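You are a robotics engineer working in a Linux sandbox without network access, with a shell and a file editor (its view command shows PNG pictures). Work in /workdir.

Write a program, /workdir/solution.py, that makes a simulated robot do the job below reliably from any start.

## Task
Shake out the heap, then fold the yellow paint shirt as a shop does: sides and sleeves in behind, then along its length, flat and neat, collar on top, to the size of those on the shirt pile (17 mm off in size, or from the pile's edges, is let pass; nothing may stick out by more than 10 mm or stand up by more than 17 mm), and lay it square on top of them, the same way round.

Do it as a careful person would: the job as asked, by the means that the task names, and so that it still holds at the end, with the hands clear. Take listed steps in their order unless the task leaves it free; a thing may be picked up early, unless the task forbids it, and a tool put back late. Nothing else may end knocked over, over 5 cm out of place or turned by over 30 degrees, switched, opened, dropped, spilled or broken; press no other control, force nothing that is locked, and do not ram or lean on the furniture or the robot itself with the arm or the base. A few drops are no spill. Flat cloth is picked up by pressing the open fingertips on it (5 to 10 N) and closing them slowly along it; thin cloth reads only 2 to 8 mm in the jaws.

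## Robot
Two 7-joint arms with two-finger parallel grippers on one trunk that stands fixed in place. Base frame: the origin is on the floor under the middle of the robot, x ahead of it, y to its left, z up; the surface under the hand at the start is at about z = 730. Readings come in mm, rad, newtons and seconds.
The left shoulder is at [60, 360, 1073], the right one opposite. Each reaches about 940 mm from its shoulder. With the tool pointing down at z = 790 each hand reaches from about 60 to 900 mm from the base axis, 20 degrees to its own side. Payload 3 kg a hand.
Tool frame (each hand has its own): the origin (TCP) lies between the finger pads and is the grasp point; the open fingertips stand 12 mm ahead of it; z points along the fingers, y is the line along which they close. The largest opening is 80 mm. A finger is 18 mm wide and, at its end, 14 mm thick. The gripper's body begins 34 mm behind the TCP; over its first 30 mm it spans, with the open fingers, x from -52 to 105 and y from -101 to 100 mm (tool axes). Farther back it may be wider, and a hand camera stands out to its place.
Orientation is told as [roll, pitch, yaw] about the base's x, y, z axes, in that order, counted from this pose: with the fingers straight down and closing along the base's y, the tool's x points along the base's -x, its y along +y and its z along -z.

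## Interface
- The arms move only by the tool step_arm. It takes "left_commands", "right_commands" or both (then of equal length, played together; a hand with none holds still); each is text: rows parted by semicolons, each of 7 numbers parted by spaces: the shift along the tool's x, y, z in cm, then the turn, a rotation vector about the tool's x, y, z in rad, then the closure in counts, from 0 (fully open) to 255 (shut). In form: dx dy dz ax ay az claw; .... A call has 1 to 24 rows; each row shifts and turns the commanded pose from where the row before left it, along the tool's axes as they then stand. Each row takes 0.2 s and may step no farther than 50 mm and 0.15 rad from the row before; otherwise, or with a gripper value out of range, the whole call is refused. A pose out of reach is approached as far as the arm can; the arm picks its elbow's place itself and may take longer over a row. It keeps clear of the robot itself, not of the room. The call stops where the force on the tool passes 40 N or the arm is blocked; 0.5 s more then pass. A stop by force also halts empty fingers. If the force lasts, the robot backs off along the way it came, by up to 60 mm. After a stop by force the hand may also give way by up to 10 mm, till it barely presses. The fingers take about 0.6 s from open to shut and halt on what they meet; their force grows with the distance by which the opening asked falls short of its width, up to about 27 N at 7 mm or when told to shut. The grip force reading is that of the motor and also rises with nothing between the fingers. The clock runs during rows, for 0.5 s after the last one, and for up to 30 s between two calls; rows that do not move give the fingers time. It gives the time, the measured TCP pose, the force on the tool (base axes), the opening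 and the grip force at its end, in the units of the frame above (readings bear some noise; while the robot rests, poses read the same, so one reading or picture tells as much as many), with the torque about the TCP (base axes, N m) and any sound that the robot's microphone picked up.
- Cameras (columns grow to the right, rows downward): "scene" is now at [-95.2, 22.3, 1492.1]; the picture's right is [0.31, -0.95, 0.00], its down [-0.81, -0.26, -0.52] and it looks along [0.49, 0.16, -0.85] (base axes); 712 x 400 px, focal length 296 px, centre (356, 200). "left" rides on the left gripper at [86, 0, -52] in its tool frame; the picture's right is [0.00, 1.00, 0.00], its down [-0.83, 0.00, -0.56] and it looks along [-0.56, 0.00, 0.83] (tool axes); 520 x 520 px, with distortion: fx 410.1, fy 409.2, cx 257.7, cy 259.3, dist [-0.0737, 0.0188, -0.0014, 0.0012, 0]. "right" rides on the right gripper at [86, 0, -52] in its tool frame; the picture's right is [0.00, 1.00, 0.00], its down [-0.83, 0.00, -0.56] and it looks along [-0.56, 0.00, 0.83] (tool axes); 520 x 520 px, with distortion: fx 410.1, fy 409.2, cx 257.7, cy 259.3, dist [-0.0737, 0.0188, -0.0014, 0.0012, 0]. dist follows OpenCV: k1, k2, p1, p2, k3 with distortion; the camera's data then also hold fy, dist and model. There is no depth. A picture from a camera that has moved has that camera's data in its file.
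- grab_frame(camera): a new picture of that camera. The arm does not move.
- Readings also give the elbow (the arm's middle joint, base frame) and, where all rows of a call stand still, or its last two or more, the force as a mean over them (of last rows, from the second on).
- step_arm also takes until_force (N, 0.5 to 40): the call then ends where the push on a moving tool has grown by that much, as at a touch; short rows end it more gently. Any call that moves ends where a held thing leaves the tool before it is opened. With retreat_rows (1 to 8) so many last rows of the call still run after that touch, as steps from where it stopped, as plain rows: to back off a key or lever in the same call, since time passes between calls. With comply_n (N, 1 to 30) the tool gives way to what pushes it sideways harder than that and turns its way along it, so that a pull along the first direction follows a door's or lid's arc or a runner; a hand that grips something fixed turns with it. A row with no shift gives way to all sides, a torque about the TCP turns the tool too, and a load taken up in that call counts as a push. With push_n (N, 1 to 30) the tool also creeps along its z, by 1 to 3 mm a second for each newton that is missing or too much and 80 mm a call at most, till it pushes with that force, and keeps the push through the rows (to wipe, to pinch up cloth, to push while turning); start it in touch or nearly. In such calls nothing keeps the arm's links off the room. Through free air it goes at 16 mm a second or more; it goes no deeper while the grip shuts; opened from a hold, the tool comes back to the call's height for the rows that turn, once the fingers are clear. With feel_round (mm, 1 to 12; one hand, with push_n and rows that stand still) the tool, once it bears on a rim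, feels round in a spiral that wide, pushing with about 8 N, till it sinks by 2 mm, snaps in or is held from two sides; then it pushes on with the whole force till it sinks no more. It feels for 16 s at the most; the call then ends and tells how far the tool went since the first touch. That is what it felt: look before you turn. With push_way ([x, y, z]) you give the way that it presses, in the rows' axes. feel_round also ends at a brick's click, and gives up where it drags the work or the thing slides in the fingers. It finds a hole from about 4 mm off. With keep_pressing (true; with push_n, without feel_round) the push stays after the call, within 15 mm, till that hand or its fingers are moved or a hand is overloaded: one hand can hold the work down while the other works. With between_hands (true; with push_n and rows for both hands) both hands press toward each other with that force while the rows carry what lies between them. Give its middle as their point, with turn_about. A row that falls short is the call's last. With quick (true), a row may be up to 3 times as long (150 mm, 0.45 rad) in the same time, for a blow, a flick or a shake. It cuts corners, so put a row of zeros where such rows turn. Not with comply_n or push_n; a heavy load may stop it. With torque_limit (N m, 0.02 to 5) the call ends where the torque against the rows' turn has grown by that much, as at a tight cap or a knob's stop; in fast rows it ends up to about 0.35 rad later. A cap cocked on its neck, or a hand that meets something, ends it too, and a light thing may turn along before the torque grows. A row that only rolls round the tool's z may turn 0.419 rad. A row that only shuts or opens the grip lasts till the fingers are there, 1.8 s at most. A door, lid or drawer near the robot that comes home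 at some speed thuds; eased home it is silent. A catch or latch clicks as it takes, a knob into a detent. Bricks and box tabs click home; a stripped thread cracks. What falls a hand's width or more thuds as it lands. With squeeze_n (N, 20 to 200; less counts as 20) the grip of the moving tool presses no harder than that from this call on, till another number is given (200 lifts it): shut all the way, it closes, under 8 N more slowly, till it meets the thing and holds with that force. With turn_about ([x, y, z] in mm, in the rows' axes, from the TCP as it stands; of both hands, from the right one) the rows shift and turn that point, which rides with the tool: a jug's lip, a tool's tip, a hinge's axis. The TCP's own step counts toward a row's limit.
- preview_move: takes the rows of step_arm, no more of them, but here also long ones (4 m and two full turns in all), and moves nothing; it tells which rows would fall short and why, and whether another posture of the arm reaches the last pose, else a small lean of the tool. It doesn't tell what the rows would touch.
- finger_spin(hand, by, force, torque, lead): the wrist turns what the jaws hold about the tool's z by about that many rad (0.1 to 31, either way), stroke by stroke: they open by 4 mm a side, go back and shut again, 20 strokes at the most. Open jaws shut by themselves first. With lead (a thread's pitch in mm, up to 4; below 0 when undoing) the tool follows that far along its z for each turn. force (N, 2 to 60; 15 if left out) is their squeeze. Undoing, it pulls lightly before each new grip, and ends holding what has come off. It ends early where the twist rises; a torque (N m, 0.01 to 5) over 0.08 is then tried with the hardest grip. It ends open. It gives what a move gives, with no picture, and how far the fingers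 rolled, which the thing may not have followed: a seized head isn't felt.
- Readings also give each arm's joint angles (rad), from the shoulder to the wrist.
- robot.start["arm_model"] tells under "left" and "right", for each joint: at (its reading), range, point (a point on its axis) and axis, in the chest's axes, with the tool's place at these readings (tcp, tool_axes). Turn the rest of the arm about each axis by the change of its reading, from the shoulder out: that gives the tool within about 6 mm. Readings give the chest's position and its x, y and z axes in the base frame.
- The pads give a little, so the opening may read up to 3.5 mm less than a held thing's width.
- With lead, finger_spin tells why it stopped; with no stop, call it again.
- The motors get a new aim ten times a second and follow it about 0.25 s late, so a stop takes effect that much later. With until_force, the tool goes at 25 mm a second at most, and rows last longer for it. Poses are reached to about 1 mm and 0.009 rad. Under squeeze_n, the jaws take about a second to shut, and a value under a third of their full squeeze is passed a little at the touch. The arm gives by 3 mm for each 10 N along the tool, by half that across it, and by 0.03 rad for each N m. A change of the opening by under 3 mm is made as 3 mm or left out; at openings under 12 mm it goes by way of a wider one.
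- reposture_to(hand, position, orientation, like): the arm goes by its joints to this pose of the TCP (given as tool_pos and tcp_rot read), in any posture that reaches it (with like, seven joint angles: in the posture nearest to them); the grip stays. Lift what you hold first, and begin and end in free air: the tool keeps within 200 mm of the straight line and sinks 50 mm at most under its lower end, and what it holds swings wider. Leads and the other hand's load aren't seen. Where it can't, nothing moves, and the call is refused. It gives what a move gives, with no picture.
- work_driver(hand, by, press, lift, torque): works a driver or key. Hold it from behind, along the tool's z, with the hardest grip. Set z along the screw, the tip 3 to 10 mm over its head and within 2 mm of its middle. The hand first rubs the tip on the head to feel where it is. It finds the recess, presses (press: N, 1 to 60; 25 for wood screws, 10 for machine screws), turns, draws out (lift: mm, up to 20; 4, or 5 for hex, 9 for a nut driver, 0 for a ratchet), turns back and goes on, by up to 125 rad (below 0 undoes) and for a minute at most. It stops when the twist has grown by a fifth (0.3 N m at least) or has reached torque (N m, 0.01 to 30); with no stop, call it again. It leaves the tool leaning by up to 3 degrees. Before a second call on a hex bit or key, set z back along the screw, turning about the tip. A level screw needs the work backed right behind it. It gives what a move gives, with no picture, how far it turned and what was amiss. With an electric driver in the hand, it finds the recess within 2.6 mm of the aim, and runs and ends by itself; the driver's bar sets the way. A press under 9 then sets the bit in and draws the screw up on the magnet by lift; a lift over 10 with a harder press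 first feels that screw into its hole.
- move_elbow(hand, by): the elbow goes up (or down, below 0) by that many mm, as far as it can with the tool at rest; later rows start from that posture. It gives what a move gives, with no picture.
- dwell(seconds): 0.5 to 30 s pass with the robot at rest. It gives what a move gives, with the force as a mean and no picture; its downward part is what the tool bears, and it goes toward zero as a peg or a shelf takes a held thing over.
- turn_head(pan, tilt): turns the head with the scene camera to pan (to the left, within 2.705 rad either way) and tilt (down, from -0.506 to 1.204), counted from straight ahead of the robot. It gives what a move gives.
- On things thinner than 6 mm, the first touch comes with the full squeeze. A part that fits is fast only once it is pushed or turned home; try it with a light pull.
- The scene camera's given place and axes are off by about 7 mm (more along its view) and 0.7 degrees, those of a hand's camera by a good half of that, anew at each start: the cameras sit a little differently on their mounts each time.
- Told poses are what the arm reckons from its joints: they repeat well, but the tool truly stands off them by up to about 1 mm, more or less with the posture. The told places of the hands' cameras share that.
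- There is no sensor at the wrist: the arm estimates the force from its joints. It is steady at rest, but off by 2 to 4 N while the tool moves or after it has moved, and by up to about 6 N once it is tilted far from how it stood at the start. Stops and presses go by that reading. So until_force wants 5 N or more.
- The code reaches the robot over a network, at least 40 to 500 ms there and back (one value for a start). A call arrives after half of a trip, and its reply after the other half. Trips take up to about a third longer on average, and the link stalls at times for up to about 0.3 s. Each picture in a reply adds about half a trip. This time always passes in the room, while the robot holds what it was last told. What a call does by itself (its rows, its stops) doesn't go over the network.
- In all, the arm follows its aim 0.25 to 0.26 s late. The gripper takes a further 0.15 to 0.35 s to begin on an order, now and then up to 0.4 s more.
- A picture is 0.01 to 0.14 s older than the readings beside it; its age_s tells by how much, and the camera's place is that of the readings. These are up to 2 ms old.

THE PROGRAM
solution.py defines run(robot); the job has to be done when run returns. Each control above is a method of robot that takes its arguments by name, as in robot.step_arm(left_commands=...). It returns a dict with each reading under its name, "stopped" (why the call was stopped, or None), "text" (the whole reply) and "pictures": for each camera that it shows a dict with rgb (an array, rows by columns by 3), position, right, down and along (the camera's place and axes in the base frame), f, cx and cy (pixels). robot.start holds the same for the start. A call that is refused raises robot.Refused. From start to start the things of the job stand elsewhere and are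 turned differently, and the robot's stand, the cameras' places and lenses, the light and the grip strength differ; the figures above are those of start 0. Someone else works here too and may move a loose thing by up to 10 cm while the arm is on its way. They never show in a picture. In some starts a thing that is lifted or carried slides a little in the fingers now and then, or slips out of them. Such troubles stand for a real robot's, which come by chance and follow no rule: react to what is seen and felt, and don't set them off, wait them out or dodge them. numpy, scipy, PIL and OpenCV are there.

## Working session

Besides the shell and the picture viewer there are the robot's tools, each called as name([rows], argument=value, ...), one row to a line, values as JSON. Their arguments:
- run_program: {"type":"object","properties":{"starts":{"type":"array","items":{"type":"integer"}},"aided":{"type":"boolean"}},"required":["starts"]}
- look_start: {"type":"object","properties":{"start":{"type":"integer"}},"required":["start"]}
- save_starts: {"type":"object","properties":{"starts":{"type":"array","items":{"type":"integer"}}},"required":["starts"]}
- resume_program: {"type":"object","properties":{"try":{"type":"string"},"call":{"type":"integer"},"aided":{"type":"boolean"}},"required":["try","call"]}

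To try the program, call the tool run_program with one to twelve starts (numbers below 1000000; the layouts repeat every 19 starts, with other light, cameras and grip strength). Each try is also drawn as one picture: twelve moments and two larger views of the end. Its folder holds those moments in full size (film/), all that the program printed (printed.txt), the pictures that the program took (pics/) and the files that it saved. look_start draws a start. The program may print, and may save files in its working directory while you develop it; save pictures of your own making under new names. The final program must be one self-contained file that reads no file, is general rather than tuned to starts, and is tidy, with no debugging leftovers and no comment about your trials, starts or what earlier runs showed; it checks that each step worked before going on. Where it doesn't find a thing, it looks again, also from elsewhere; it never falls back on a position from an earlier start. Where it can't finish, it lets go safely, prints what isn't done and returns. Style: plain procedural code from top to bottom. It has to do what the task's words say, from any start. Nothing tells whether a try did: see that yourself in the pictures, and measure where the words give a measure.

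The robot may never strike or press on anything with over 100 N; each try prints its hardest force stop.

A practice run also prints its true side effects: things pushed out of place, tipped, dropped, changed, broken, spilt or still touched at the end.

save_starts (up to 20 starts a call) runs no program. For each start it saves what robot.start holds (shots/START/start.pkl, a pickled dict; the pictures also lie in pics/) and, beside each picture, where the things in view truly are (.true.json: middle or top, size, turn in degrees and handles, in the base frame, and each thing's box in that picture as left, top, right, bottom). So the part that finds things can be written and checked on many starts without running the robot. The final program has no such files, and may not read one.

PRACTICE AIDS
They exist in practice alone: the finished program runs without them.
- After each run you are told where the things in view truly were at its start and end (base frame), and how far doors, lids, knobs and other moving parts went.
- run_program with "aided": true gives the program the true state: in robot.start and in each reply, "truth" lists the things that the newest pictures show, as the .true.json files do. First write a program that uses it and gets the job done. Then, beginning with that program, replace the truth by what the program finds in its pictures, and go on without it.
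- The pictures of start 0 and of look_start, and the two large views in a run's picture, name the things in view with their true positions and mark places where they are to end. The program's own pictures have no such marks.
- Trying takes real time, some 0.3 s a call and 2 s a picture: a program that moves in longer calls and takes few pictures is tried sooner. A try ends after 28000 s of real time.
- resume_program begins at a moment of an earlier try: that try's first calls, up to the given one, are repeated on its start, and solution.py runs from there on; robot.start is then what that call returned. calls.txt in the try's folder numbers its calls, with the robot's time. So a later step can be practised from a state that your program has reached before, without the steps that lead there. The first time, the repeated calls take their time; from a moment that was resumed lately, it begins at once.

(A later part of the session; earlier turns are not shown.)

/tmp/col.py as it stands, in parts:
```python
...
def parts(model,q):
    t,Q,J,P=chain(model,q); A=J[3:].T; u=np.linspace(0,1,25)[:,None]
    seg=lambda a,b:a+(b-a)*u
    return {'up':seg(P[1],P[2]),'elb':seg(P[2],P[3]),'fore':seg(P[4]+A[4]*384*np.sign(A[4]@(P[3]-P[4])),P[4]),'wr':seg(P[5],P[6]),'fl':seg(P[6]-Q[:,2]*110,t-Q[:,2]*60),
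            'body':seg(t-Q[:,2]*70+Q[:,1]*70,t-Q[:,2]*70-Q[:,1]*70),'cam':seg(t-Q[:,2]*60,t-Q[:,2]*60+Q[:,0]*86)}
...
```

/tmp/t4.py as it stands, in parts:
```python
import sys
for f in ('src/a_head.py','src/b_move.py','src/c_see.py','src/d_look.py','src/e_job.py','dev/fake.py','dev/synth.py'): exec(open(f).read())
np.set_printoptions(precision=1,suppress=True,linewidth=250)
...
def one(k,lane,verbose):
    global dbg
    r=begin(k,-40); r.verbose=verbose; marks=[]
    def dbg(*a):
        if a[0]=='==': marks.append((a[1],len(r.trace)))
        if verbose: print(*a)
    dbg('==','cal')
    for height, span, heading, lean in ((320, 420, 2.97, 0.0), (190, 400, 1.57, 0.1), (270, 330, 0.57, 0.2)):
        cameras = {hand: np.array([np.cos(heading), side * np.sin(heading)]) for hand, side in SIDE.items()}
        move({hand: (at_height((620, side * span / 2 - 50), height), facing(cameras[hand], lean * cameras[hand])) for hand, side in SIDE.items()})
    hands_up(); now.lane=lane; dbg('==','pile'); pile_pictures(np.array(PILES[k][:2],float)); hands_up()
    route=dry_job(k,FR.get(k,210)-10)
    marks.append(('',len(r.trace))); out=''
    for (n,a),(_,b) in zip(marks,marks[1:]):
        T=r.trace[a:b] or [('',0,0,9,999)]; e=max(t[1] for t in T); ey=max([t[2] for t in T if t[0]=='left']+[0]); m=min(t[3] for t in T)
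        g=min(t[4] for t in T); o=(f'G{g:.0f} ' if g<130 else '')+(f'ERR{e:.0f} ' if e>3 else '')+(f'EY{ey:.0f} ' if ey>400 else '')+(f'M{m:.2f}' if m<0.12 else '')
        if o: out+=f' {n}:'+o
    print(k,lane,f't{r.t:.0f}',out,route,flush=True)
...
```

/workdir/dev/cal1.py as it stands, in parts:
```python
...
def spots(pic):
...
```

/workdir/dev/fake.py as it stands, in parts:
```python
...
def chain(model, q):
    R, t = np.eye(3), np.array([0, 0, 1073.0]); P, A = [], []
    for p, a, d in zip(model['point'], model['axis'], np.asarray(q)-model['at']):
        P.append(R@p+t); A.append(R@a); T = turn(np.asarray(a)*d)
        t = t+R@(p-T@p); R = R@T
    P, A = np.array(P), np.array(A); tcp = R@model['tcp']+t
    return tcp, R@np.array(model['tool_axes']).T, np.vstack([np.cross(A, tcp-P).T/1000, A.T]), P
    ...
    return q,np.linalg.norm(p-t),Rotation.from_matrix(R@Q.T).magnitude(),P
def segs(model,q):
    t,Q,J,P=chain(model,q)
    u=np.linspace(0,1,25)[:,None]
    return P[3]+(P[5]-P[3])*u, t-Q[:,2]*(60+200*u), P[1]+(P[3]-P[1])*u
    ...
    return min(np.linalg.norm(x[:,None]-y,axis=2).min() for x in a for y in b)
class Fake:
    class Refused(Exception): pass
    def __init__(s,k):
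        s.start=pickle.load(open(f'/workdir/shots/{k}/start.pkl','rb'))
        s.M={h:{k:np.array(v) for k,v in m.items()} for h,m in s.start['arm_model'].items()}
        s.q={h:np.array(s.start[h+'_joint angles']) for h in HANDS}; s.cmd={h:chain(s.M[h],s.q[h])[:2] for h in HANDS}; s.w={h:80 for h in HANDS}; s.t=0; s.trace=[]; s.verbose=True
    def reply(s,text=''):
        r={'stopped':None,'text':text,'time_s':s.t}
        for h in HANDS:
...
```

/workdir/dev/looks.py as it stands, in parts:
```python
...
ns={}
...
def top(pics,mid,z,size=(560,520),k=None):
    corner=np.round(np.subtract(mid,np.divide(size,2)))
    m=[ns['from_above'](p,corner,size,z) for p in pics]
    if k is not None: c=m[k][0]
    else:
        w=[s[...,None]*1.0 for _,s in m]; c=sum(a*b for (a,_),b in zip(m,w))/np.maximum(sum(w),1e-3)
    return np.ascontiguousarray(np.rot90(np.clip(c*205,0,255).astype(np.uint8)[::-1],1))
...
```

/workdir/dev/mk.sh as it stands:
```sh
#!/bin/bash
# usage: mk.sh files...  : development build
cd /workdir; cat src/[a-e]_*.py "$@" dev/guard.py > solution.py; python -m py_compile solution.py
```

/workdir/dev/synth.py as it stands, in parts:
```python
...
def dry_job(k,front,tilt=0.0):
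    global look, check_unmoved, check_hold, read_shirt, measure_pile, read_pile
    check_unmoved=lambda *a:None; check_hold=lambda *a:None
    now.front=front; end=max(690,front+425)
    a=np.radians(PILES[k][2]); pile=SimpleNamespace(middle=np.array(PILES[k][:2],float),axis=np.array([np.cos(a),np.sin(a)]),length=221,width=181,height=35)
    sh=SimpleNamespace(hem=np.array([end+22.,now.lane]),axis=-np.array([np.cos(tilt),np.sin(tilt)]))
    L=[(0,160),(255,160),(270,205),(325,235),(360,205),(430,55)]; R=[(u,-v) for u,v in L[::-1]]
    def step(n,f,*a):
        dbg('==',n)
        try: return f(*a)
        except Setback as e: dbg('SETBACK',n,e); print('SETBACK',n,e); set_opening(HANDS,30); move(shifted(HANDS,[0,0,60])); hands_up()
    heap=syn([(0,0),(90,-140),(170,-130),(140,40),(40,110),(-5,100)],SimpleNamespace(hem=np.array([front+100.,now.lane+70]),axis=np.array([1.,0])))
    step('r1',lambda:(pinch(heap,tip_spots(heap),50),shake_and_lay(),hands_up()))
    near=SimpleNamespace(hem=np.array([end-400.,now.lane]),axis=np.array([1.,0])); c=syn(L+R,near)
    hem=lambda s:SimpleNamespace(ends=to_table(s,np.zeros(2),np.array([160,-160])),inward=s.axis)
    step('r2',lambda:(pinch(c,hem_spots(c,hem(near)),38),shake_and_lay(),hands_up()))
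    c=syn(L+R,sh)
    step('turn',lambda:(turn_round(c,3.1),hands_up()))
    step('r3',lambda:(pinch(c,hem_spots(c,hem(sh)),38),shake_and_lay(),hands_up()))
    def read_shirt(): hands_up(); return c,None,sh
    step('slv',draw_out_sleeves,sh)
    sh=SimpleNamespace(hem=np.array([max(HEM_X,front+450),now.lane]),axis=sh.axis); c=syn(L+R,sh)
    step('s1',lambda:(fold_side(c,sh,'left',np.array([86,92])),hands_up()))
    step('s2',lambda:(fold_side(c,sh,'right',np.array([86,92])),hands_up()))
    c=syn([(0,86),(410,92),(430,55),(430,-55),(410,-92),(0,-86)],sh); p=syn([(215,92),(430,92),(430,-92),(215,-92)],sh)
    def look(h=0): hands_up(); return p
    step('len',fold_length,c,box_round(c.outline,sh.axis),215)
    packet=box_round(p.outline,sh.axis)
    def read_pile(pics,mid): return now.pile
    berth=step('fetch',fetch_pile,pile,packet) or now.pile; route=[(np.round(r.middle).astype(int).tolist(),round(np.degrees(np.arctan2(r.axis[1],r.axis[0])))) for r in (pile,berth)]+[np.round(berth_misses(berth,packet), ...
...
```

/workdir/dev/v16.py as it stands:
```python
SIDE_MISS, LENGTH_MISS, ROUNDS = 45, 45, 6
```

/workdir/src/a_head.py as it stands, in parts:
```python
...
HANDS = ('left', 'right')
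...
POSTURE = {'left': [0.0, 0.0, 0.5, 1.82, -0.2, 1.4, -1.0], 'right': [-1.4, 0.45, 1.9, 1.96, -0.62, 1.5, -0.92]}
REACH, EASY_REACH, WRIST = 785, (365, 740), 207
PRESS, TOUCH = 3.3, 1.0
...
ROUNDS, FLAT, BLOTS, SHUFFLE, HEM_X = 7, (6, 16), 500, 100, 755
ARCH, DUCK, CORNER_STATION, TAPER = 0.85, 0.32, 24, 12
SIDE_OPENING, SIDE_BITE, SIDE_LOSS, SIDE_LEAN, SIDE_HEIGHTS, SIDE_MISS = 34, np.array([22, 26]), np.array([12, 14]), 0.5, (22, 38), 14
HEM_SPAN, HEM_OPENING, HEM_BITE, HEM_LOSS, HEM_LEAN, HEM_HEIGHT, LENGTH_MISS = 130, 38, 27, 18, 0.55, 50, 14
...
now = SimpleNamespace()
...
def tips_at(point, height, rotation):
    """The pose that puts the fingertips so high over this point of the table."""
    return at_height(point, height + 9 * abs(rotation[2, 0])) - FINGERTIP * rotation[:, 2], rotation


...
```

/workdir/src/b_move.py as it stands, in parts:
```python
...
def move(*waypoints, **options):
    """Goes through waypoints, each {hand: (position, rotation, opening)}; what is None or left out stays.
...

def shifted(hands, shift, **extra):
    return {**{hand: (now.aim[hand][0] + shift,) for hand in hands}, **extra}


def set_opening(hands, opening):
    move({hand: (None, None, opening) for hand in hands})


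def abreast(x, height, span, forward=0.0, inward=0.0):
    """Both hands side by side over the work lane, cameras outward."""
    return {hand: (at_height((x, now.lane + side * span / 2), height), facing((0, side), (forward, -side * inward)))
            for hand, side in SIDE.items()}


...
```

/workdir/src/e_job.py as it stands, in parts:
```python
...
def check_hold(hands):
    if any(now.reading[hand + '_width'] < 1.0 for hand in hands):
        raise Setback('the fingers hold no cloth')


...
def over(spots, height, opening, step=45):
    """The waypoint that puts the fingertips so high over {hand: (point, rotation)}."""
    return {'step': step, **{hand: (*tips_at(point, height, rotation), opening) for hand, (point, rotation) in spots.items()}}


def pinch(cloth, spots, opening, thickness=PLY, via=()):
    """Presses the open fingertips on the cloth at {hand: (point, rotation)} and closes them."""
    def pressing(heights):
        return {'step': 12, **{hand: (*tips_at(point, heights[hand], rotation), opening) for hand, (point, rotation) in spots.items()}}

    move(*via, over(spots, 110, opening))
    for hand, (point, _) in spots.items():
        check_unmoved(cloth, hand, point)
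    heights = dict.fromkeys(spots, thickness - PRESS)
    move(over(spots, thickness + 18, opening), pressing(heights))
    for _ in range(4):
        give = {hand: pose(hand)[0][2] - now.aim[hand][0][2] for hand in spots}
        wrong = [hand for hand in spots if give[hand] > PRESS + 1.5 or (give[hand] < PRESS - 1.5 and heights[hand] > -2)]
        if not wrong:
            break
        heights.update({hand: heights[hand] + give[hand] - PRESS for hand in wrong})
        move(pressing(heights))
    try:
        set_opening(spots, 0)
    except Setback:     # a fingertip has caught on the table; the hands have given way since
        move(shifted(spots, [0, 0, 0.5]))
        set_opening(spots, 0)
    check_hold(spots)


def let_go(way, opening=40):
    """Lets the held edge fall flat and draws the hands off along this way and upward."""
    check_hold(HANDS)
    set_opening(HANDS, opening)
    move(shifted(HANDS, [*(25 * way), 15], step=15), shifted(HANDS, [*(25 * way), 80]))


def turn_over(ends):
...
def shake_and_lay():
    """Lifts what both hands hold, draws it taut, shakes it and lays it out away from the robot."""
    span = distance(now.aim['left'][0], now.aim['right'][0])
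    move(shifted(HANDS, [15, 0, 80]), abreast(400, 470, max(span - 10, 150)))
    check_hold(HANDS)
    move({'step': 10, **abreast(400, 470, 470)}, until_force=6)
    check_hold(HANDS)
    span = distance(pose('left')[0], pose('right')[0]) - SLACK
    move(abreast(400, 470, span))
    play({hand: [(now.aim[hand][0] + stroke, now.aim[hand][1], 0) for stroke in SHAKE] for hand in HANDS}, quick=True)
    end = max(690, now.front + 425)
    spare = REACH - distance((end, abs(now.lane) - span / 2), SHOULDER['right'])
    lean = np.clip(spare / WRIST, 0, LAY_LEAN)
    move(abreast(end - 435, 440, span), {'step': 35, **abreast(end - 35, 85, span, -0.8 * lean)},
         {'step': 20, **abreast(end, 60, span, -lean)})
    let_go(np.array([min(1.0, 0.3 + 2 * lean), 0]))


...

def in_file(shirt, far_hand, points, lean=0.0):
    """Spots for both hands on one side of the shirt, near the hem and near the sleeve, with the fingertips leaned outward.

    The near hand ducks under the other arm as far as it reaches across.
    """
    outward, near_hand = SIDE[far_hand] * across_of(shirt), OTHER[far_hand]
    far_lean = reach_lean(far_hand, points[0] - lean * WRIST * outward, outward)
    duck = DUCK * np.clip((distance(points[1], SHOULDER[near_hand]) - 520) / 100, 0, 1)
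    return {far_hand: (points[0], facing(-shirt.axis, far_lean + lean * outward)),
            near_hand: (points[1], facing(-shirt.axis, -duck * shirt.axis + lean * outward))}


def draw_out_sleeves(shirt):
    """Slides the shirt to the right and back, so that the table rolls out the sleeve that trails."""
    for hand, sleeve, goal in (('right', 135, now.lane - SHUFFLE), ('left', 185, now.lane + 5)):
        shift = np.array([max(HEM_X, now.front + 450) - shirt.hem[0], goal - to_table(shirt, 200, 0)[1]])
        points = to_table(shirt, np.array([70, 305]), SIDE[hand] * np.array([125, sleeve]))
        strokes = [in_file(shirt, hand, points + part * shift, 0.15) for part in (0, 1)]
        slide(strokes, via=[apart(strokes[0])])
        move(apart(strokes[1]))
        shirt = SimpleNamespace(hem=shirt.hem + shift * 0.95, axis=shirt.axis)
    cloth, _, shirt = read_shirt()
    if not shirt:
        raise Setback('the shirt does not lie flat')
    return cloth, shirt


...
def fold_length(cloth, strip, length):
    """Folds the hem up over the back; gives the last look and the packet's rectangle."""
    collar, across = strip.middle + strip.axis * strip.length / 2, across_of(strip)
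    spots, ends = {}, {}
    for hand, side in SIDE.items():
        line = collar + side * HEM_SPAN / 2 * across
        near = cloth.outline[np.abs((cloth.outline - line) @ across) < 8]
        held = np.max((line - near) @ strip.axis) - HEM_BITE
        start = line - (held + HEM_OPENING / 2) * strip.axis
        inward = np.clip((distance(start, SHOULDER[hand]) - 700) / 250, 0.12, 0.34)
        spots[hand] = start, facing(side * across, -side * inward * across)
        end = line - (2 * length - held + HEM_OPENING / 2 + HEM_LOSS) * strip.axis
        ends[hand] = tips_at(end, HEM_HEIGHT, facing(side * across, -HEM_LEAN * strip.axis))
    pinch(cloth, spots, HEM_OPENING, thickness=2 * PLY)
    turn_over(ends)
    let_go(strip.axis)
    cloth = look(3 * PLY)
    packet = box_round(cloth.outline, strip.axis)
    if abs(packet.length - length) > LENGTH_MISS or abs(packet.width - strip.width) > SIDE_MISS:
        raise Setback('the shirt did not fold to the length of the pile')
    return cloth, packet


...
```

```bash
cd /workdir; python - <<'E'
p='src/a_head.py'; s=open(p).read()
s=s.replace("785, (365, 740), 207","785, (365, 768), 207")
s=s.replace("np.array([12, 14]), 0.5, (22, 38), 14","np.array([12, 14]), (0.3, 0.45), (20, 36), 14")
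open(p,'w').write(s)
p='src/e_job.py'; s=open(p).read()
s=s.replace('''    def pressing(heights):
        return {'step': 12, **{hand: (*tips_at(point, heights[hand], rotation), opening) for hand, (point, rotation) in spots.items()}}
''','''    def pressing(heights):
        return {'step': 5, **{hand: (*tips_at(point, heights[hand], rotation), opening) for hand, (point, rotation) in spots.items()}}
''')
s=s.replace("""    move(over(spots, thickness + 18, opening), pressing(heights))
""","""    attempt(move, over(spots, thickness + 25, opening), over(spots, thickness + 8, opening, 18), pressing(heights))
""")
s=s.replace("""    try:
        set_opening(spots, 0)
    except Setback:     # a fingertip has caught on the table; the hands have given way since
        move(shifted(spots, [0, 0, 0.5]))
        set_opening(spots, 0)
""","""    if not attempt(set_opening, spots, 0):      # a fingertip has caught on the table; the hands have given way since
        move(shifted(spots, [0, 0, 0.5]))
        set_opening(spots, 0)
""")
s=s.replace('''def let_go(way, opening=40):
    """Lets the held edge fall flat and draws the hands off along this way and upward."""
    check_hold(HANDS)
    set_opening(HANDS, opening)
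    move(shifted(HANDS, [*(25 * way), 15], step=15), shifted(HANDS, [*(25 * way), 80]))
''','''def let_go(way, opening):
    """Lets the held edge fall flat and draws the hands off along this way and upward."""
    check_hold(HANDS)
    set_opening(HANDS, opening)
    move(shifted(HANDS, [*(25 * way), 15], step=15), shifted(HANDS, [*(25 * way), 80]))
''')
s=s.replace("""    let_go(np.array([min(1.0, 0.3 + 2 * lean), 0]))
""","""    check_hold(HANDS)
    set_opening(HANDS, 40)
    off = min(25, 8 + 50 * lean)
    move({'step': 15, **abreast(end + off, 75, span, 0.005 * off - lean)}, abreast(end + off, 150, span))
""")
s=s.replace('''def in_file(shirt, far_hand, points, lean=0.0):''','''def in_file(shirt, far_hand, points, leans=(0, 0)):''')
s=s.replace("points[0] - lean * WRIST * outward, outward)","points[0] - leans[0] * WRIST * outward, outward)")
s=s.replace("far_lean + lean * outward","far_lean + leans[0] * outward").replace("-duck * shirt.axis + lean * outward","-duck * shirt.axis + leans[1] * outward")
s=s.replace("points + part * shift, 0.15)","points + part * shift, (0.15, 0.15))")
s=s.replace("max(HEM_X, now.front + 450)","max(HEM_X, now.front + 425)")
s=s.replace("    let_go(strip.axis)\n","    let_go(strip.axis, 40)\n")
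open(p,'w').write(s)
p='src/b_move.py'; s=open(p).read()
s=s.replace('''def shifted(''','''def attempt(step, *arguments):
    """Runs a step that may be cut short without harm; tells whether it went through."""
    try:
        step(*arguments)
    except Setback:
        return False
    return True


def shifted(''',1)
open(p,'w').write(s)
p='dev/fake.py'; s=open(p).read()
a=s.index('def segs'); b=s.index('class Fake')
s=s[:a]+'''def parts(model,q):
    t,Q,J,P=chain(model,q); A=J[3:].T; u=np.linspace(0,1,17)[:,None]
    seg=lambda a,b:a+(b-a)*u
    return np.vstack([seg(P[1],P[2]),P[3],seg(P[4]+A[4]*384*np.sign(A[4]@(P[3]-P[4])),P[4]),seg(P[5],P[6])[::4],seg(P[6]-Q[:,2]*110,t-Q[:,2]*60)[::2]]),np.vstack([seg(t-Q[:,2]*70+Q[:,1]*70,t-Q[:,2]*70-Q[:,1]*70)[::4],t-Q[:,2]*60+Q[:,0]*86])
def gap(M,ql,qr):
    (a,ha),(b,hb)=parts(M['left'],ql),parts(M['right'],qr); d=lambda x,y:np.linalg.norm(x[:,None]-y,axis=2).min()
    return min(d(a,b),d(a,hb),d(ha,b),d(ha,hb)+70)
'''+s[b:]
open(p,'w').write(s)
p='dev/synth.py'; s=open(p).read()
s=s.replace("front+450","front+425").replace("(325,235)","(318,245)")
open(p,'w').write(s)
E
sed -i 's/if g<130/if g<175/' /tmp/t4.py; cp /tmp/t4.py dev/t4.py
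(PAR=0 python /tmp/t4.py > /tmp/p0.txt 2>&1 &  PAR=1 python /tmp/t4.py > /tmp/p1.txt 2>&1; wait); cat /tmp/p0.txt /tmp/p1.txt | cut -d'[' -f1 | cut -c1-200
```

```text
0 -50 t227  slv:G151  s1:G166  len:G130  pick:G148  lay:G147  
2 -50 t228  slv:G151  s1:G166  len:G130  pick:G148  lay:G147  
4 -50 t225  slv:G151  s1:G166  len:G130  pick:G148  lay:G147  
6 -50 t229  slv:G151  s1:G166  len:G130  pick:G148  lay:G147  
8 -50 t231  slv:G151  s1:G166  len:G130  pick:G148  lay:G146  
10 -50 t225  slv:G151  s1:G166  len:G130  pick:G148  lay:G147  
12 -50 t229  slv:G151  s1:G166  len:G130  pick:G148  lay:G147  
14 -50 t226  slv:G151  s1:G166  len:G130  pick:G148  lay:G147  
16 -50 t230  slv:G151  s1:G166  len:G130  pick:G148  lay:G147  
18 -50 t226  slv:G151  s1:G166  len:G130  pick:G148  lay:G147  
1 -30 t225  slv:G152  s1:G167  len:G130  pick:G148  lay:G147  
3 -50 t227  slv:G151  s1:G166  len:G130  pick:G148  lay:G147  
5 -50 t225  slv:G151  s1:G166  len:G130  pick:G148  lay:G147  
7 -50 t229  slv:G151  s1:G166  len:G130  pick:G148  lay:G147  
9 -50 t230  slv:G151  s1:G166  len:G130  pick:G148  lay:G147  ret:ERR14  
11 -30 t223  slv:G152  s1:G168  len:G130  pick:G148  lay:G147  
13 -50 t225  slv:G151  s1:G166  len:G130  pick:G148  lay:G147  
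SETBACK ret a move was out of reach
15 -50 t234  slv:G153  s1:G156  s2:G173  len:G130  pick:G148  lay:G147  ret:ERR91  
17 -50 t232  slv:G151  s1:G166  len:G130  pick:G148  lay:G147  
```

```bash
cd /workdir; grep -n "EASY_REACH\b.*=\|SIDE_LEAN.*=" src/a_head.py; grep -n "def attempt" src/b_move.py; dev/mk.sh dev/logtail.py dev/snaps.py dev/v16.py && echo built
```

```text
27:REACH, EASY_REACH, WRIST = 785, (365, 768), 207
33:SIDE_OPENING, SIDE_BITE, SIDE_LOSS, SIDE_LEAN, SIDE_HEIGHTS, SIDE_MISS = 34, np.array([22, 26]), np.array([12, 14]), (0.3, 0.45), (20, 36), 14
68:def attempt(step, *arguments):
built
```

run_program(starts=[38,39,40,41,42,44,46,47,49,50,53,55], aided=true)

```text
start 38: the program ran to its end; ended at 301 s after 161 calls; force stops 1, the hardest at 40 N; side effects: shirt pile was pushed out of place; picture: runs/017_start38/film.png
truly, at the start (base frame, mm): yellow paint shirt middle [385.0, 59.0, 762.0], its own corners (two of the hem, then the upper outer ends) [[464.0, 63.0, 731.0], [392.0, 54.0, 731.0], [336.0, 157.0, 731.0], [440.0, -18.0, 731.0]], the middle of its top edge [301.0, 81.0, 735.0], 20% lying open; laundry tray middle [623.0, 414.0, 755.0], turned -12.0 degrees
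truly, at the end (base frame, mm): yellow paint shirt middle [623.0, -349.0, 783.0], its own corners (two of the hem, then the upper outer ends) [[721.0, -282.0, 782.0], [738.0, -411.0, 773.0], [641.0, -308.0, 787.0], [616.0, -330.0, 790.0]], the middle of its top edge [732.0, -334.0, 774.0], 28% lying open; folded teal paint shirt middle [626.0, -334.0, 740.0], turned -81.0 degrees; folded purple paint shirt middle [625.0, -341.0, 761.0], turned -80.0 degrees; laundry tray middle [623.0, 414.0, 755.0], turned -12.0 degrees
CRASH Setback('stopped in row 11 (right hand): the force on the tool passed its limit at 40 N (the readings are from after the stop); the commanded pose is

start 39: the program ran to its end; ended at 260 s after 152 calls; force stops 1, the hardest at 40 N; side effects: shirt pile was pushed out of place; shirt is still touched; picture: runs/017_start39/film.png
truly, at the start (base frame, mm): yellow paint shirt middle [441.0, 77.0, 762.0], its own corners (two of the hem, then the upper outer ends) [[362.0, 73.0, 731.0], [434.0, 82.0, 731.0], [490.0, -21.0, 731.0], [386.0, 154.0, 731.0]], the middle of its top edge [525.0, 55.0, 735.0], 20% lying open; laundry tray middle [647.0, 418.0, 755.0], turned -15.0 degrees; folded purple paint shirt middle [656.0, -439.0, 761.0], turned -59.0 degrees
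truly, at the end (base frame, mm): yellow paint shirt middle [630.0, -389.0, 782.0], its own corners (two of the hem, then the upper outer ends) [[654.0, -279.0, 735.0], [716.0, -414.0, 776.0], [639.0, -355.0, 784.0], [701.0, -346.0, 774.0]], the middle of its top edge [746.0, -359.0, 762.0], 32% lying open; folded teal paint shirt middle [629.0, -396.0, 740.0], turned -72.0 degrees; folded purple paint shirt middle [629.0, -397.0, 761.0], turned -70.0 degrees; laundry tray middle [647.0, 418.0, 755.0], turned -15.0 degrees
CRASH Setback('stopped in row 10 (right hand): the force on the tool passed its limit at 40 N (the readings are from after the stop); the commanded pose is

start 40: the program ran to its end; ended at 282 s after 151 calls; force stops 2, the hardest at 44 N; side effects: shirt pile was pushed out of place; shirt pile is still touched; shirt is still touched; picture: runs/017_start40/film.png
truly, at the start (base frame, mm): yellow paint shirt middle [391.0, 27.0, 762.0], its own corners (two of the hem, then the upper outer ends) [[312.0, 23.0, 731.0], [384.0, 32.0, 731.0], [440.0, -71.0, 731.0], [336.0, 104.0, 731.0]], the middle of its top edge [475.0, 5.0, 735.0], 20% lying open; laundry tray middle [654.0, 416.0, 755.0], turned 1.0 degrees; folded purple paint shirt middle [579.0, -509.0, 761.0], turned -123.0 degrees
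truly, at the end (base frame, mm): yellow paint shirt middle [457.0, -54.0, 742.0], its own corners (two of the hem, then the upper outer ends) [[331.0, -17.0, 732.0], [339.0, -89.0, 732.0], [450.0, -18.0, 742.0], [457.0, -99.0, 740.0]], the middle of its top edge [357.0, -60.0, 732.0], 27% lying open; folded teal paint shirt middle [688.0, -141.0, 740.0], turned -85.0 degrees; folded purple paint shirt middle [686.0, -140.0, 758.0], turned -82.0 degrees; laundry tray middle [654.0, 416.0, 755.0], turned 1.0 degrees
CRASH Setback('stopped in row 7 (right hand): the force on the tool passed its limit at 44 N (the readings are from after the stop); the commanded pose is n

start 41: the program ran to its end; ended at 311 s after 161 calls; force stops 1, the hardest at 40 N; side effects: shirt pile was pushed out of place; picture: runs/017_start41/film.png
truly, at the start (base frame, mm): yellow paint shirt middle [485.0, 9.0, 762.0], its own corners (two of the hem, then the upper outer ends) [[564.0, 13.0, 731.0], [492.0, 4.0, 731.0], [436.0, 107.0, 731.0], [540.0, -68.0, 731.0]], the middle of its top edge [401.0, 31.0, 735.0], 20% lying open; laundry tray middle [727.0, 397.0, 755.0], turned 5.0 degrees
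truly, at the end (base frame, mm): yellow paint shirt middle [614.0, -312.0, 785.0], its own corners (two of the hem, then the upper outer ends) [[682.0, -189.0, 770.0], [725.0, -360.0, 778.0], [624.0, -294.0, 788.0], [652.0, -343.0, 785.0]], the middle of its top edge [728.0, -297.0, 772.0], 31% lying open; folded teal paint shirt middle [615.0, -305.0, 740.0], turned -80.0 degrees; folded purple paint shirt middle [614.0, -308.0, 761.0], turned -78.0 degrees
CRASH Setback('stopped in row 9 (right hand): the force on the tool passed its limit at 40 N (the readings are from after the stop); the commanded pose is n

start 42: the program ran to its end; ended at 272 s after 151 calls; force stops 1, the hardest at 40 N; side effects: shirt pile was pushed out of place; shirt is still touched; picture: runs/017_start42/film.png
truly, at the start (base frame, mm): yellow paint shirt middle [391.0, 27.0, 762.0], its own corners (two of the hem, then the upper outer ends) [[312.0, 23.0, 731.0], [384.0, 32.0, 731.0], [440.0, -71.0, 731.0], [336.0, 104.0, 731.0]], the middle of its top edge [475.0, 5.0, 735.0], 20% lying open; laundry tray middle [590.0, 397.0, 755.0], turned 10.0 degrees; folded purple paint shirt middle [647.0, -500.0, 761.0], turned -77.0 degrees
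truly, at the end (base frame, mm): yellow paint shirt middle [621.0, -367.0, 785.0], its own corners (two of the hem, then the upper outer ends) [[667.0, -265.0, 751.0], [711.0, -426.0, 775.0], [640.0, -341.0, 787.0], [688.0, -371.0, 785.0]], the middle of its top edge [742.0, -357.0, 770.0], 32% lying open; folded teal paint shirt middle [622.0, -362.0, 740.0], turned -84.0 degrees; folded purple paint shirt middle [620.0, -369.0, 761.0], turned -83.0 degrees; laundry tray middle [590.0, 397.0, 755.0], turned 10.0 degrees
CRASH Setback('stopped in row 12 (right hand): the force on the tool passed its limit at 40 N (the readings are from after the stop); the commanded pose is

start 44: the program ran to its end; ended at 239 s after 134 calls; force stops 2, the hardest at 45 N; side effects: shirt pile was pushed out of place; shirt pile is still touched; shirt is still touched; picture: runs/017_start44/film.png
truly, at the start (base frame, mm): yellow paint shirt middle [441.0, 27.0, 762.0], its own corners (two of the hem, then the upper outer ends) [[362.0, 23.0, 731.0], [434.0, 32.0, 731.0], [490.0, -71.0, 731.0], [386.0, 104.0, 731.0]], the middle of its top edge [525.0, 5.0, 735.0], 20% lying open; laundry tray middle [669.0, 366.0, 755.0], turned 13.0 degrees; folded purple paint shirt middle [731.0, -506.0, 761.0], turned -81.0 degrees
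truly, at the end (base frame, mm): yellow paint shirt middle [464.0, -41.0, 743.0], its own corners (two of the hem, then the upper outer ends) [[349.0, 2.0, 738.0], [351.0, -75.0, 734.0], [462.0, -7.0, 745.0], [451.0, -68.0, 737.0]], the middle of its top edge [353.0, -60.0, 732.0], 27% lying open; folded teal paint shirt middle [703.0, -139.0, 740.0], turned -83.0 degrees; folded purple paint shirt middle [702.0, -140.0, 759.0], turned -81.0 degrees; laundry tray middle [669.0, 366.0, 755.0], turned 13.0 degrees
CRASH Setback('stopped in row 7 (right hand): the force on the tool passed its limit at 45 N (the readings are from after the stop); the commanded pose is n

start 46: the program ran to its end; ended at 271 s after 152 calls; force stops 1, the hardest at 40 N; side effects: shirt pile was pushed out of place; picture: runs/017_start46/film.png
truly, at the start (base frame, mm): yellow paint shirt middle [491.0, 77.0, 762.0], its own corners (two of the hem, then the upper outer ends) [[412.0, 73.0, 731.0], [484.0, 81.0, 731.0], [540.0, -21.0, 731.0], [436.0, 154.0, 731.0]], the middle of its top edge [575.0, 55.0, 735.0], 20% lying open; laundry tray middle [742.0, 440.0, 755.0], turned 0.0 degrees
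truly, at the end (base frame, mm): yellow paint shirt middle [748.0, -157.0, 784.0], its own corners (two of the hem, then the upper outer ends) [[830.0, -82.0, 778.0], [858.0, -186.0, 773.0], [768.0, -105.0, 781.0], [791.0, -189.0, 786.0]], the middle of its top edge [855.0, -126.0, 773.0], 28% lying open; folded purple paint shirt middle [751.0, -154.0, 761.0], turned -76.0 degrees; folded teal paint shirt middle [751.0, -150.0, 740.0], turned -77.0 degrees
CRASH Setback('stopped in row 8 (right hand): the force on the tool passed its limit at 40 N (the readings are from after the stop); the commanded pose is n

start 47: the program ran to its end; ended at 259 s after 151 calls; force stops 2, the hardest at 49 N; side effects: shirt pile was pushed out of place; shirt pile is still touched; shirt is still touched; picture: runs/017_start47/film.png
truly, at the start (base frame, mm): yellow paint shirt middle [391.0, 27.0, 762.0], its own corners (two of the hem, then the upper outer ends) [[312.0, 23.0, 731.0], [384.0, 32.0, 731.0], [440.0, -71.0, 731.0], [336.0, 104.0, 731.0]], the middle of its top edge [475.0, 5.0, 735.0], 20% lying open; laundry tray middle [612.0, 386.0, 755.0], turned 3.0 degrees
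truly, at the end (base frame, mm): yellow paint shirt middle [449.0, -52.0, 743.0], its own corners (two of the hem, then the upper outer ends) [[329.0, -23.0, 739.0], [340.0, -89.0, 732.0], [434.0, -32.0, 755.0], [457.0, -32.0, 742.0]], the middle of its top edge [344.0, -65.0, 732.0], 27% lying open; folded purple paint shirt middle [695.0, -142.0, 758.0], turned -82.0 degrees; folded teal paint shirt middle [697.0, -143.0, 740.0], turned -85.0 degrees; laundry tray middle [612.0, 386.0, 755.0], turned 3.0 degrees
CRASH Setback('stopped in row 7 (right hand): the force on the tool passed its limit at 49 N (the readings are from after the stop); the commanded pose is n

start 49: the program ran to its end; ended at 101 s after 63 calls; force stops 1, the hardest at 40 N; side effects: shirt is still touched; picture: runs/017_start49/film.png
truly, at the start (base frame, mm): yellow paint shirt middle [391.0, 127.0, 762.0], its own corners (two of the hem, then the upper outer ends) [[312.0, 123.0, 731.0], [384.0, 132.0, 731.0], [440.0, 29.0, 731.0], [336.0, 204.0, 731.0]], the middle of its top edge [475.0, 105.0, 735.0], 20% lying open; laundry tray middle [662.0, 495.0, 755.0], turned -5.0 degrees
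truly, at the end (base frame, mm): yellow paint shirt middle [511.0, -45.0, 735.0], its own corners (two of the hem, then the upper outer ends) [[734.0, 102.0, 741.0], [720.0, -197.0, 746.0], [431.0, -261.0, 732.0], [463.0, 115.0, 732.0]], the middle of its top edge [306.0, -43.0, 733.0], 91% lying open; folded purple paint shirt middle [634.0, -423.0, 761.0], turned -71.0 degrees; folded teal paint shirt middle [636.0, -428.0, 740.0], turned -74.0 degrees
CRASH Setback('stopped in row 4 (left hand): the force on the tool passed its limit at 40 N (the readings are from after the stop); the commanded pose is no

start 50: the program ran to its end; ended at 290 s after 149 calls; force stops 1, the hardest at 40 N; side effects: shirt pile was pushed out of place; picture: runs/017_start50/film.png
truly, at the start (base frame, mm): yellow paint shirt middle [391.0, 27.0, 762.0], its own corners (two of the hem, then the upper outer ends) [[312.0, 23.0, 731.0], [384.0, 32.0, 731.0], [440.0, -71.0, 731.0], [336.0, 104.0, 731.0]], the middle of its top edge [475.0, 5.0, 735.0], 20% lying open; laundry tray middle [643.0, 382.0, 755.0], turned -17.0 degrees; folded purple paint shirt middle [465.0, -575.0, 761.0], turned -108.0 degrees
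truly, at the end (base frame, mm): yellow paint shirt middle [588.0, -288.0, 783.0], its own corners (two of the hem, then the upper outer ends) [[660.0, -195.0, 741.0], [682.0, -394.0, 777.0], [593.0, -278.0, 784.0], [626.0, -316.0, 782.0]], the middle of its top edge [707.0, -289.0, 773.0], 31% lying open; folded purple paint shirt middle [598.0, -288.0, 761.0], turned -94.0 degrees; folded teal paint shirt middle [596.0, -290.0, 740.0], turned -94.0 degrees; laundry tray middle [643.0, 382.0, 755.0], turned -17.0 degrees
CRASH Setback('stopped in row 7 (right hand): the force on the tool passed its limit at 40 N (the readings are from after the stop); the commanded pose is n

start 53: the program ran to its end; ended at 138 s after 75 calls; force stops 0; side effects: shirt is still touched; picture: runs/017_start53/film.png
truly, at the start (base frame, mm): yellow paint shirt middle [541.0, 27.0, 762.0], its own corners (two of the hem, then the upper outer ends) [[462.0, 22.0, 731.0], [534.0, 31.0, 731.0], [590.0, -71.0, 731.0], [486.0, 104.0, 731.0]], the middle of its top edge [625.0, 5.0, 735.0], 20% lying open; laundry tray middle [786.0, 411.0, 755.0], turned 0.0 degrees
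truly, at the end (base frame, mm): yellow paint shirt middle [577.0, -33.0, 742.0], its own corners (two of the hem, then the upper outer ends) [[810.0, 29.0, 778.0], [773.0, -201.0, 743.0], [451.0, -246.0, 731.0], [489.0, 97.0, 837.0]], the middle of its top edge [381.0, 2.0, 733.0], 83% lying open; laundry tray middle [786.0, 411.0, 755.0], turned 0.0 degrees
CRASH Setback('a move was out of reach')

start 55: the program ran to its end; ended at 223 s after 121 calls; force stops 1, the hardest at 40 N; side effects: shirt pile was pushed out of place; picture: runs/017_start55/film.png
truly, at the start (base frame, mm): yellow paint shirt middle [391.0, 27.0, 762.0], its own corners (two of the hem, then the upper outer ends) [[312.0, 23.0, 731.0], [384.0, 32.0, 731.0], [440.0, -71.0, 731.0], [336.0, 104.0, 731.0]], the middle of its top edge [475.0, 5.0, 735.0], 20% lying open; laundry tray middle [664.0, 403.0, 755.0], turned -6.0 degrees
truly, at the end (base frame, mm): yellow paint shirt middle [455.0, -36.0, 744.0], its own corners (two of the hem, then the upper outer ends) [[339.0, 13.0, 739.0], [342.0, -60.0, 733.0], [455.0, 0.0, 744.0], [457.0, -63.0, 740.0]], the middle of its top edge [351.0, -39.0, 732.0], 27% lying open; folded teal paint shirt middle [521.0, -413.0, 740.0], turned -126.0 degrees; folded purple paint shirt middle [526.0, -413.0, 761.0], turned -123.0 degrees; laundry tray middle [664.0, 403.0, 755.0], turned -6.0 degrees
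CRASH Setback('stopped in row 15 (right hand): the force on the tool passed its limit at 40 N (the readings are from after the stop); the commanded pose is
```

View /workdir/runs/017_start38/film.png

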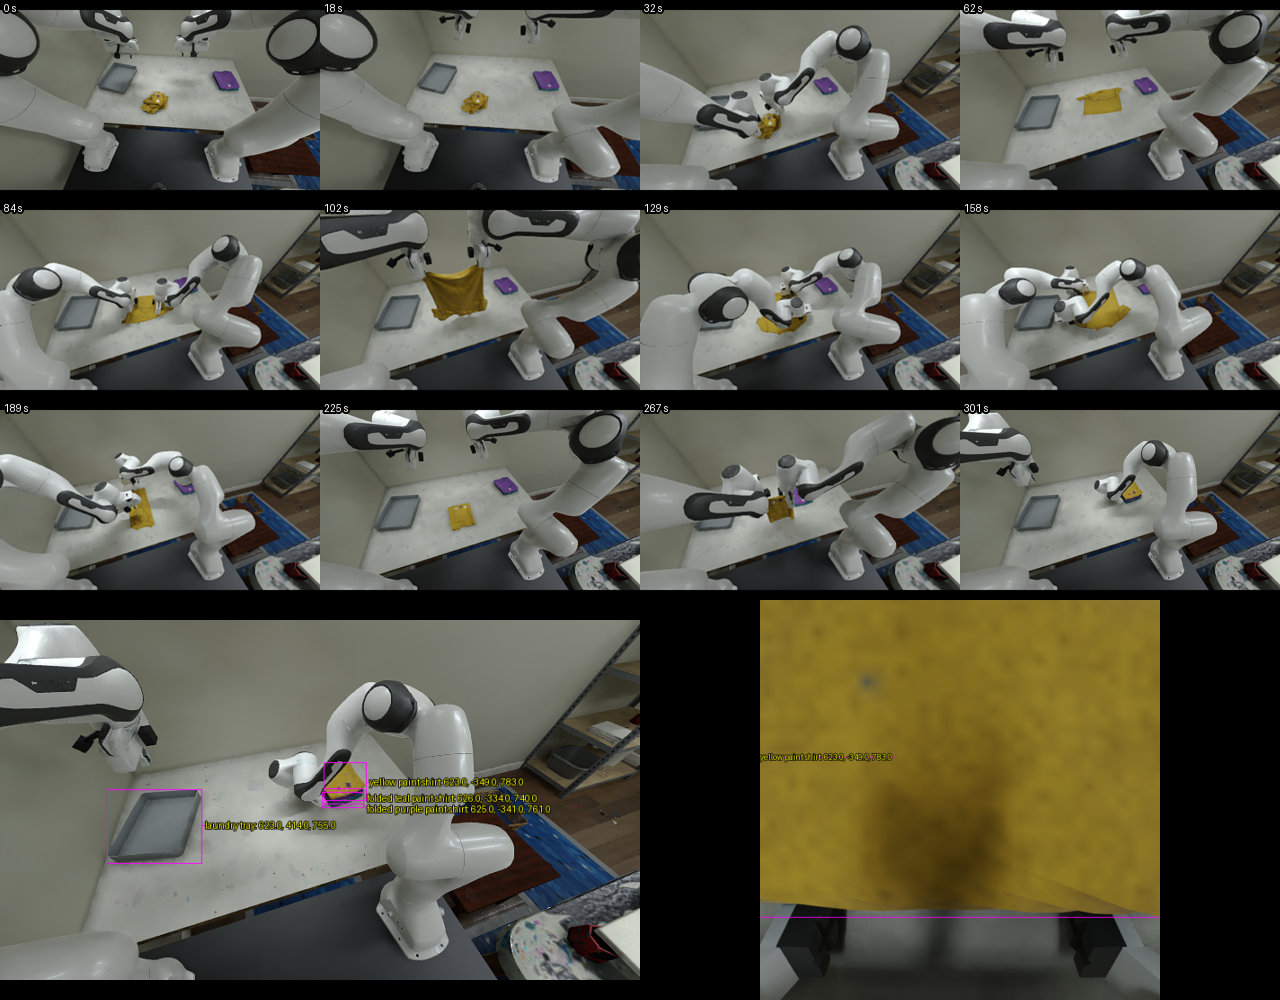

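```bash
cd /workdir; cat dev/looks.py dev/mont.py; for s in 38 39 40 41 42 44 46 47 50 55; do echo "## $s"; grep -E '^RES (fold_sides|fold_length|fetch_pile|inspect)' runs/017_start$s/log.txt | cut -c1-200; done
```

```text
"""usage: looks.py out run starts... : one row of top views per start"""
import pickle,glob,sys,cv2,numpy as np
from PIL import Image
ns={}
exec(''.join(open(f).read() for f in sorted(glob.glob('/workdir/src/[a-e]_*.py'))),ns)
def top(pics,mid,z,size=(560,520),k=None):
    corner=np.round(np.subtract(mid,np.divide(size,2)))
    m=[ns['from_above'](p,corner,size,z) for p in pics]
    if k is not None: c=m[k][0]
    else:
        w=[s[...,None]*1.0 for _,s in m]; c=sum(a*b for (a,_),b in zip(m,w))/np.maximum(sum(w),1e-3)
    return np.ascontiguousarray(np.rot90(np.clip(c*205,0,255).astype(np.uint8)[::-1],1))
if __name__=='__main__':
    out,run,scale,first=sys.argv[1],sys.argv[2],float(sys.argv[3]),int(sys.argv[4]); rows=[]
    for s in sys.argv[5:]:
        row=[]
        fs=sorted(glob.glob(f'/workdir/runs/{run}_start{s}/[0-9]*.pkl'))
        for f in fs[first:]:
            d=pickle.load(open(f,'rb'))
            if 'look' in f:
                c=ns['map_cloth'](d[0],d[2],d[3]); im=top(d[0],c.middle if c else d[2],733,k=0)
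            else: im=top(d[0],d[2],775,k=0)
            im=cv2.resize(im,None,fx=scale,fy=scale,interpolation=cv2.INTER_AREA)
            cv2.putText(im,f'{s}:{f[-11:-4]}',(3,14),0,0.5,(0,0,255),1); row.append(im)
        if row: rows.append(np.hstack(row))
    W=max(r.shape[1] for r in rows)
    Image.fromarray(np.vstack([np.pad(r,((0,0),(0,W-r.shape[1]),(0,0))) for r in rows])).save(out)
import sys,cv2,numpy as np
out=sys.argv[1]; cols=int(sys.argv[2]); h=int(sys.argv[3]); fs=sys.argv[4:]
ims=[]
for f in fs:
    im=cv2.imread(f); s=h/im.shape[0]; im=cv2.resize(im,None,fx=s,fy=s,interpolation=cv2.INTER_AREA if s<1 else cv2.INTER_CUBIC)
    p=f.split('/'); cv2.putText(im,(p[-3][:12]+' ' if len(p)>2 and p[-3][:1].isdigit() else '')+p[-1][:-4],(3,14),0,0.45,(0,0,255),1)
    ims.append(im)
rows=[np.hstack(ims[i:i+cols]) for i in range(0,len(ims),cols)]
W=max(r.shape[1] for r in rows)
cv2.imwrite(out,np.vstack([np.pad(r,((0,0),(0,W-r.shape[1]),(0,0))) for r in rows]))
## 38
RES fold_sides [{'middle': [548.7, -45.9], 'axis': [-1.0, 0.028], 'length': 436.7, 'width': 182.1}]
RES fold_length [{'middle': [442.6, -42.9], 'axis': [-1.0, 0.031], 'length': 218.0, 'width': 184.9}]
RES fetch_pile {'middle': [609.6, -250.9], 'axis': [0.997, 0.082], 'length': 218.2, 'width': 180.3, 'height': 36.0}
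RES inspect [11.5 -3.9 -0.3 20. ]
## 39
RES fold_sides [{'middle': [543.3, -23.3], 'axis': [-1.0, -0.018], 'length': 438.7, 'width': 194.0}]
RES fold_length [{'middle': [448.0, -24.0], 'axis': [-1.0, -0.0], 'length': 222.0, 'width': 192.0}]
RES fetch_pile {'middle': [600.4, -234.5], 'axis': [0.997, 0.071], 'length': 219.2, 'width': 181.3, 'height': 36.0}
RES inspect [20.  -5.3 28.8 10. ]
## 40
RES fold_sides [{'middle': [554.0, -51.4], 'axis': [-0.999, -0.034], 'length': 439.9, 'width': 189.1}]
RES fold_length [{'middle': [443.2, -56.1], 'axis': [-0.999, -0.043], 'length': 221.3, 'width': 193.0}]
RES fetch_pile {'middle': [684.4, -140.9], 'axis': [0.989, 0.148], 'length': 218.9, 'width': 179.9, 'height': 36.0}
## 41
RES fold_sides [{'middle': [549.4, -47.4], 'axis': [-0.999, 0.043], 'length': 438.8, 'width': 193.3}]
RES fold_length [{'middle': [448.9, -47.8], 'axis': [-1.0, 0.023], 'length': 217.4, 'width': 193.0}]
RES fetch_pile {'middle': [604.3, -262.9], 'axis': [0.997, 0.081], 'length': 220.5, 'width': 181.0, 'height': 36.0}
RES inspect [10.9 -5.6 26.4 13.1]
## 42
RES fold_sides [{'middle': [551.7, -48.1], 'axis': [-0.999, 0.044], 'length': 438.7, 'width': 187.9}]
RES fold_length [{'middle': [454.1, -42.6], 'axis': [-0.999, 0.034], 'length': 221.0, 'width': 191.3}]
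RES fetch_pile {'middle': [606.1, -254.3], 'axis': [0.997, 0.077], 'length': 220.3, 'width': 180.8, 'height': 36.0}
RES inspect [20.7 -6.1 19.9 17.2]
## 44
RES fold_sides [{'middle': [549.9, -36.5], 'axis': [-1.0, -0.03], 'length': 439.8, 'width': 184.8}]
RES fold_length [{'middle': [455.0, -43.0], 'axis': [-1.0, -0.0], 'length': 216.0, 'width': 188.0}]
RES fetch_pile {'middle': [701.0, -140.4], 'axis': [0.987, 0.163], 'length': 219.9, 'width': 181.2, 'height': 36.0}
## 46
RES fold_sides [{'middle': [549.5, -46.8], 'axis': [-0.999, -0.032], 'length': 442.4, 'width': 185.8}]
RES fold_length [{'middle': [447.7, -52.6], 'axis': [-0.999, -0.053], 'length': 217.8, 'width': 190.7}]
RES fetch_pile {'middle': [742.7, -119.6], 'axis': [0.949, 0.316], 'length': 220.4, 'width': 181.2, 'height': 35.0}
RES inspect [ 8.2 -6.7  9.7 12. ]
## 47
RES fold_sides [{'middle': [539.3, -41.7], 'axis': [-0.997, -0.083], 'length': 440.8, 'width': 183.7}]
RES fold_length [{'middle': [440.9, -54.0], 'axis': [-0.992, -0.127], 'length': 214.8, 'width': 190.3}]
RES fetch_pile {'middle': [693.9, -140.4], 'axis': [0.988, 0.151], 'length': 220.3, 'width': 181.4, 'height': 34.0}
## 50
RES fold_sides [{'middle': [548.7, -51.2], 'axis': [-1.0, 0.027], 'length': 440.6, 'width': 196.6}]
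RES fold_length [{'middle': [441.4, -45.5], 'axis': [-1.0, 0.017], 'length': 219.8, 'width': 201.6}]
RES fetch_pile {'middle': [595.8, -264.6], 'axis': [0.997, 0.081], 'length': 219.5, 'width': 181.1, 'height': 35.0}
RES inspect [12.3 -0.7 28.1 20.6]
## 55
RES fold_sides [{'middle': [546.5, -39.7], 'axis': [-1.0, 0.028], 'length': 441.8, 'width': 185.5}]
RES fold_length [{'middle': [445.0, -34.9], 'axis': [-1.0, 0.024], 'length': 216.0, 'width': 189.5}]
```

```bash
cd /workdir; cat > dev/stage.py <<'E'
"""usage: stage.py out run scale which starts... ; which = comma list of log stage names; top view of the last picture taken in each"""
import sys,re
exec(open('/workdir/dev/looks.py').read().split("if __name__")[0])
out,run,scale,which=sys.argv[1],sys.argv[2],float(sys.argv[3]),sys.argv[4].split(','); cols=[]
for s in sys.argv[5:]:
    d=f'/workdir/runs/{run}_start{s}'; last=None; got={}
    for l in open(d+'/log.txt'):
        if l.startswith('KEEP'): last=f'{d}/{int(l.split()[1]):02d}_{l.split()[2]}.pkl'
        if l.startswith('RES ') and l.split()[1] in which: got.setdefault(l.split()[1],[]).append(last)
    col=[]
    for w in which:
        size={'inspect':(330,300),'fold_length':(330,300),'fold_sides':(500,300)}.get(w,(500,560))
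        if w not in got: im=np.zeros((size[0],size[1],3),np.uint8)
        else:
            D=pickle.load(open(got[w][0],'rb'))
            if w=='inspect': im=top(D[0],D[2],D[3],size,k=1)
            else: c=ns['map_cloth'](D[0],D[2],D[3]); im=top(D[0],(c.outline.min(0)+c.outline.max(0))/2,D[3],size,k=0)
        im=cv2.resize(im,None,fx=scale,fy=scale,interpolation=cv2.INTER_AREA); cv2.putText(im,s,(3,14),0,0.5,(255,0,0),1); col.append(im)
    W=max(c.shape[1] for c in col); cols.append(np.vstack([np.pad(c,((0,0),(0,W-c.shape[1]),(0,0))) for c in col]))
Image.fromarray(np.hstack(cols)).save(out)
E
python dev/stage.py /tmp/a.png 017 0.8 fold_sides,fold_length,inspect 38 39 41 42 46 50
```

```text
(no output)
```

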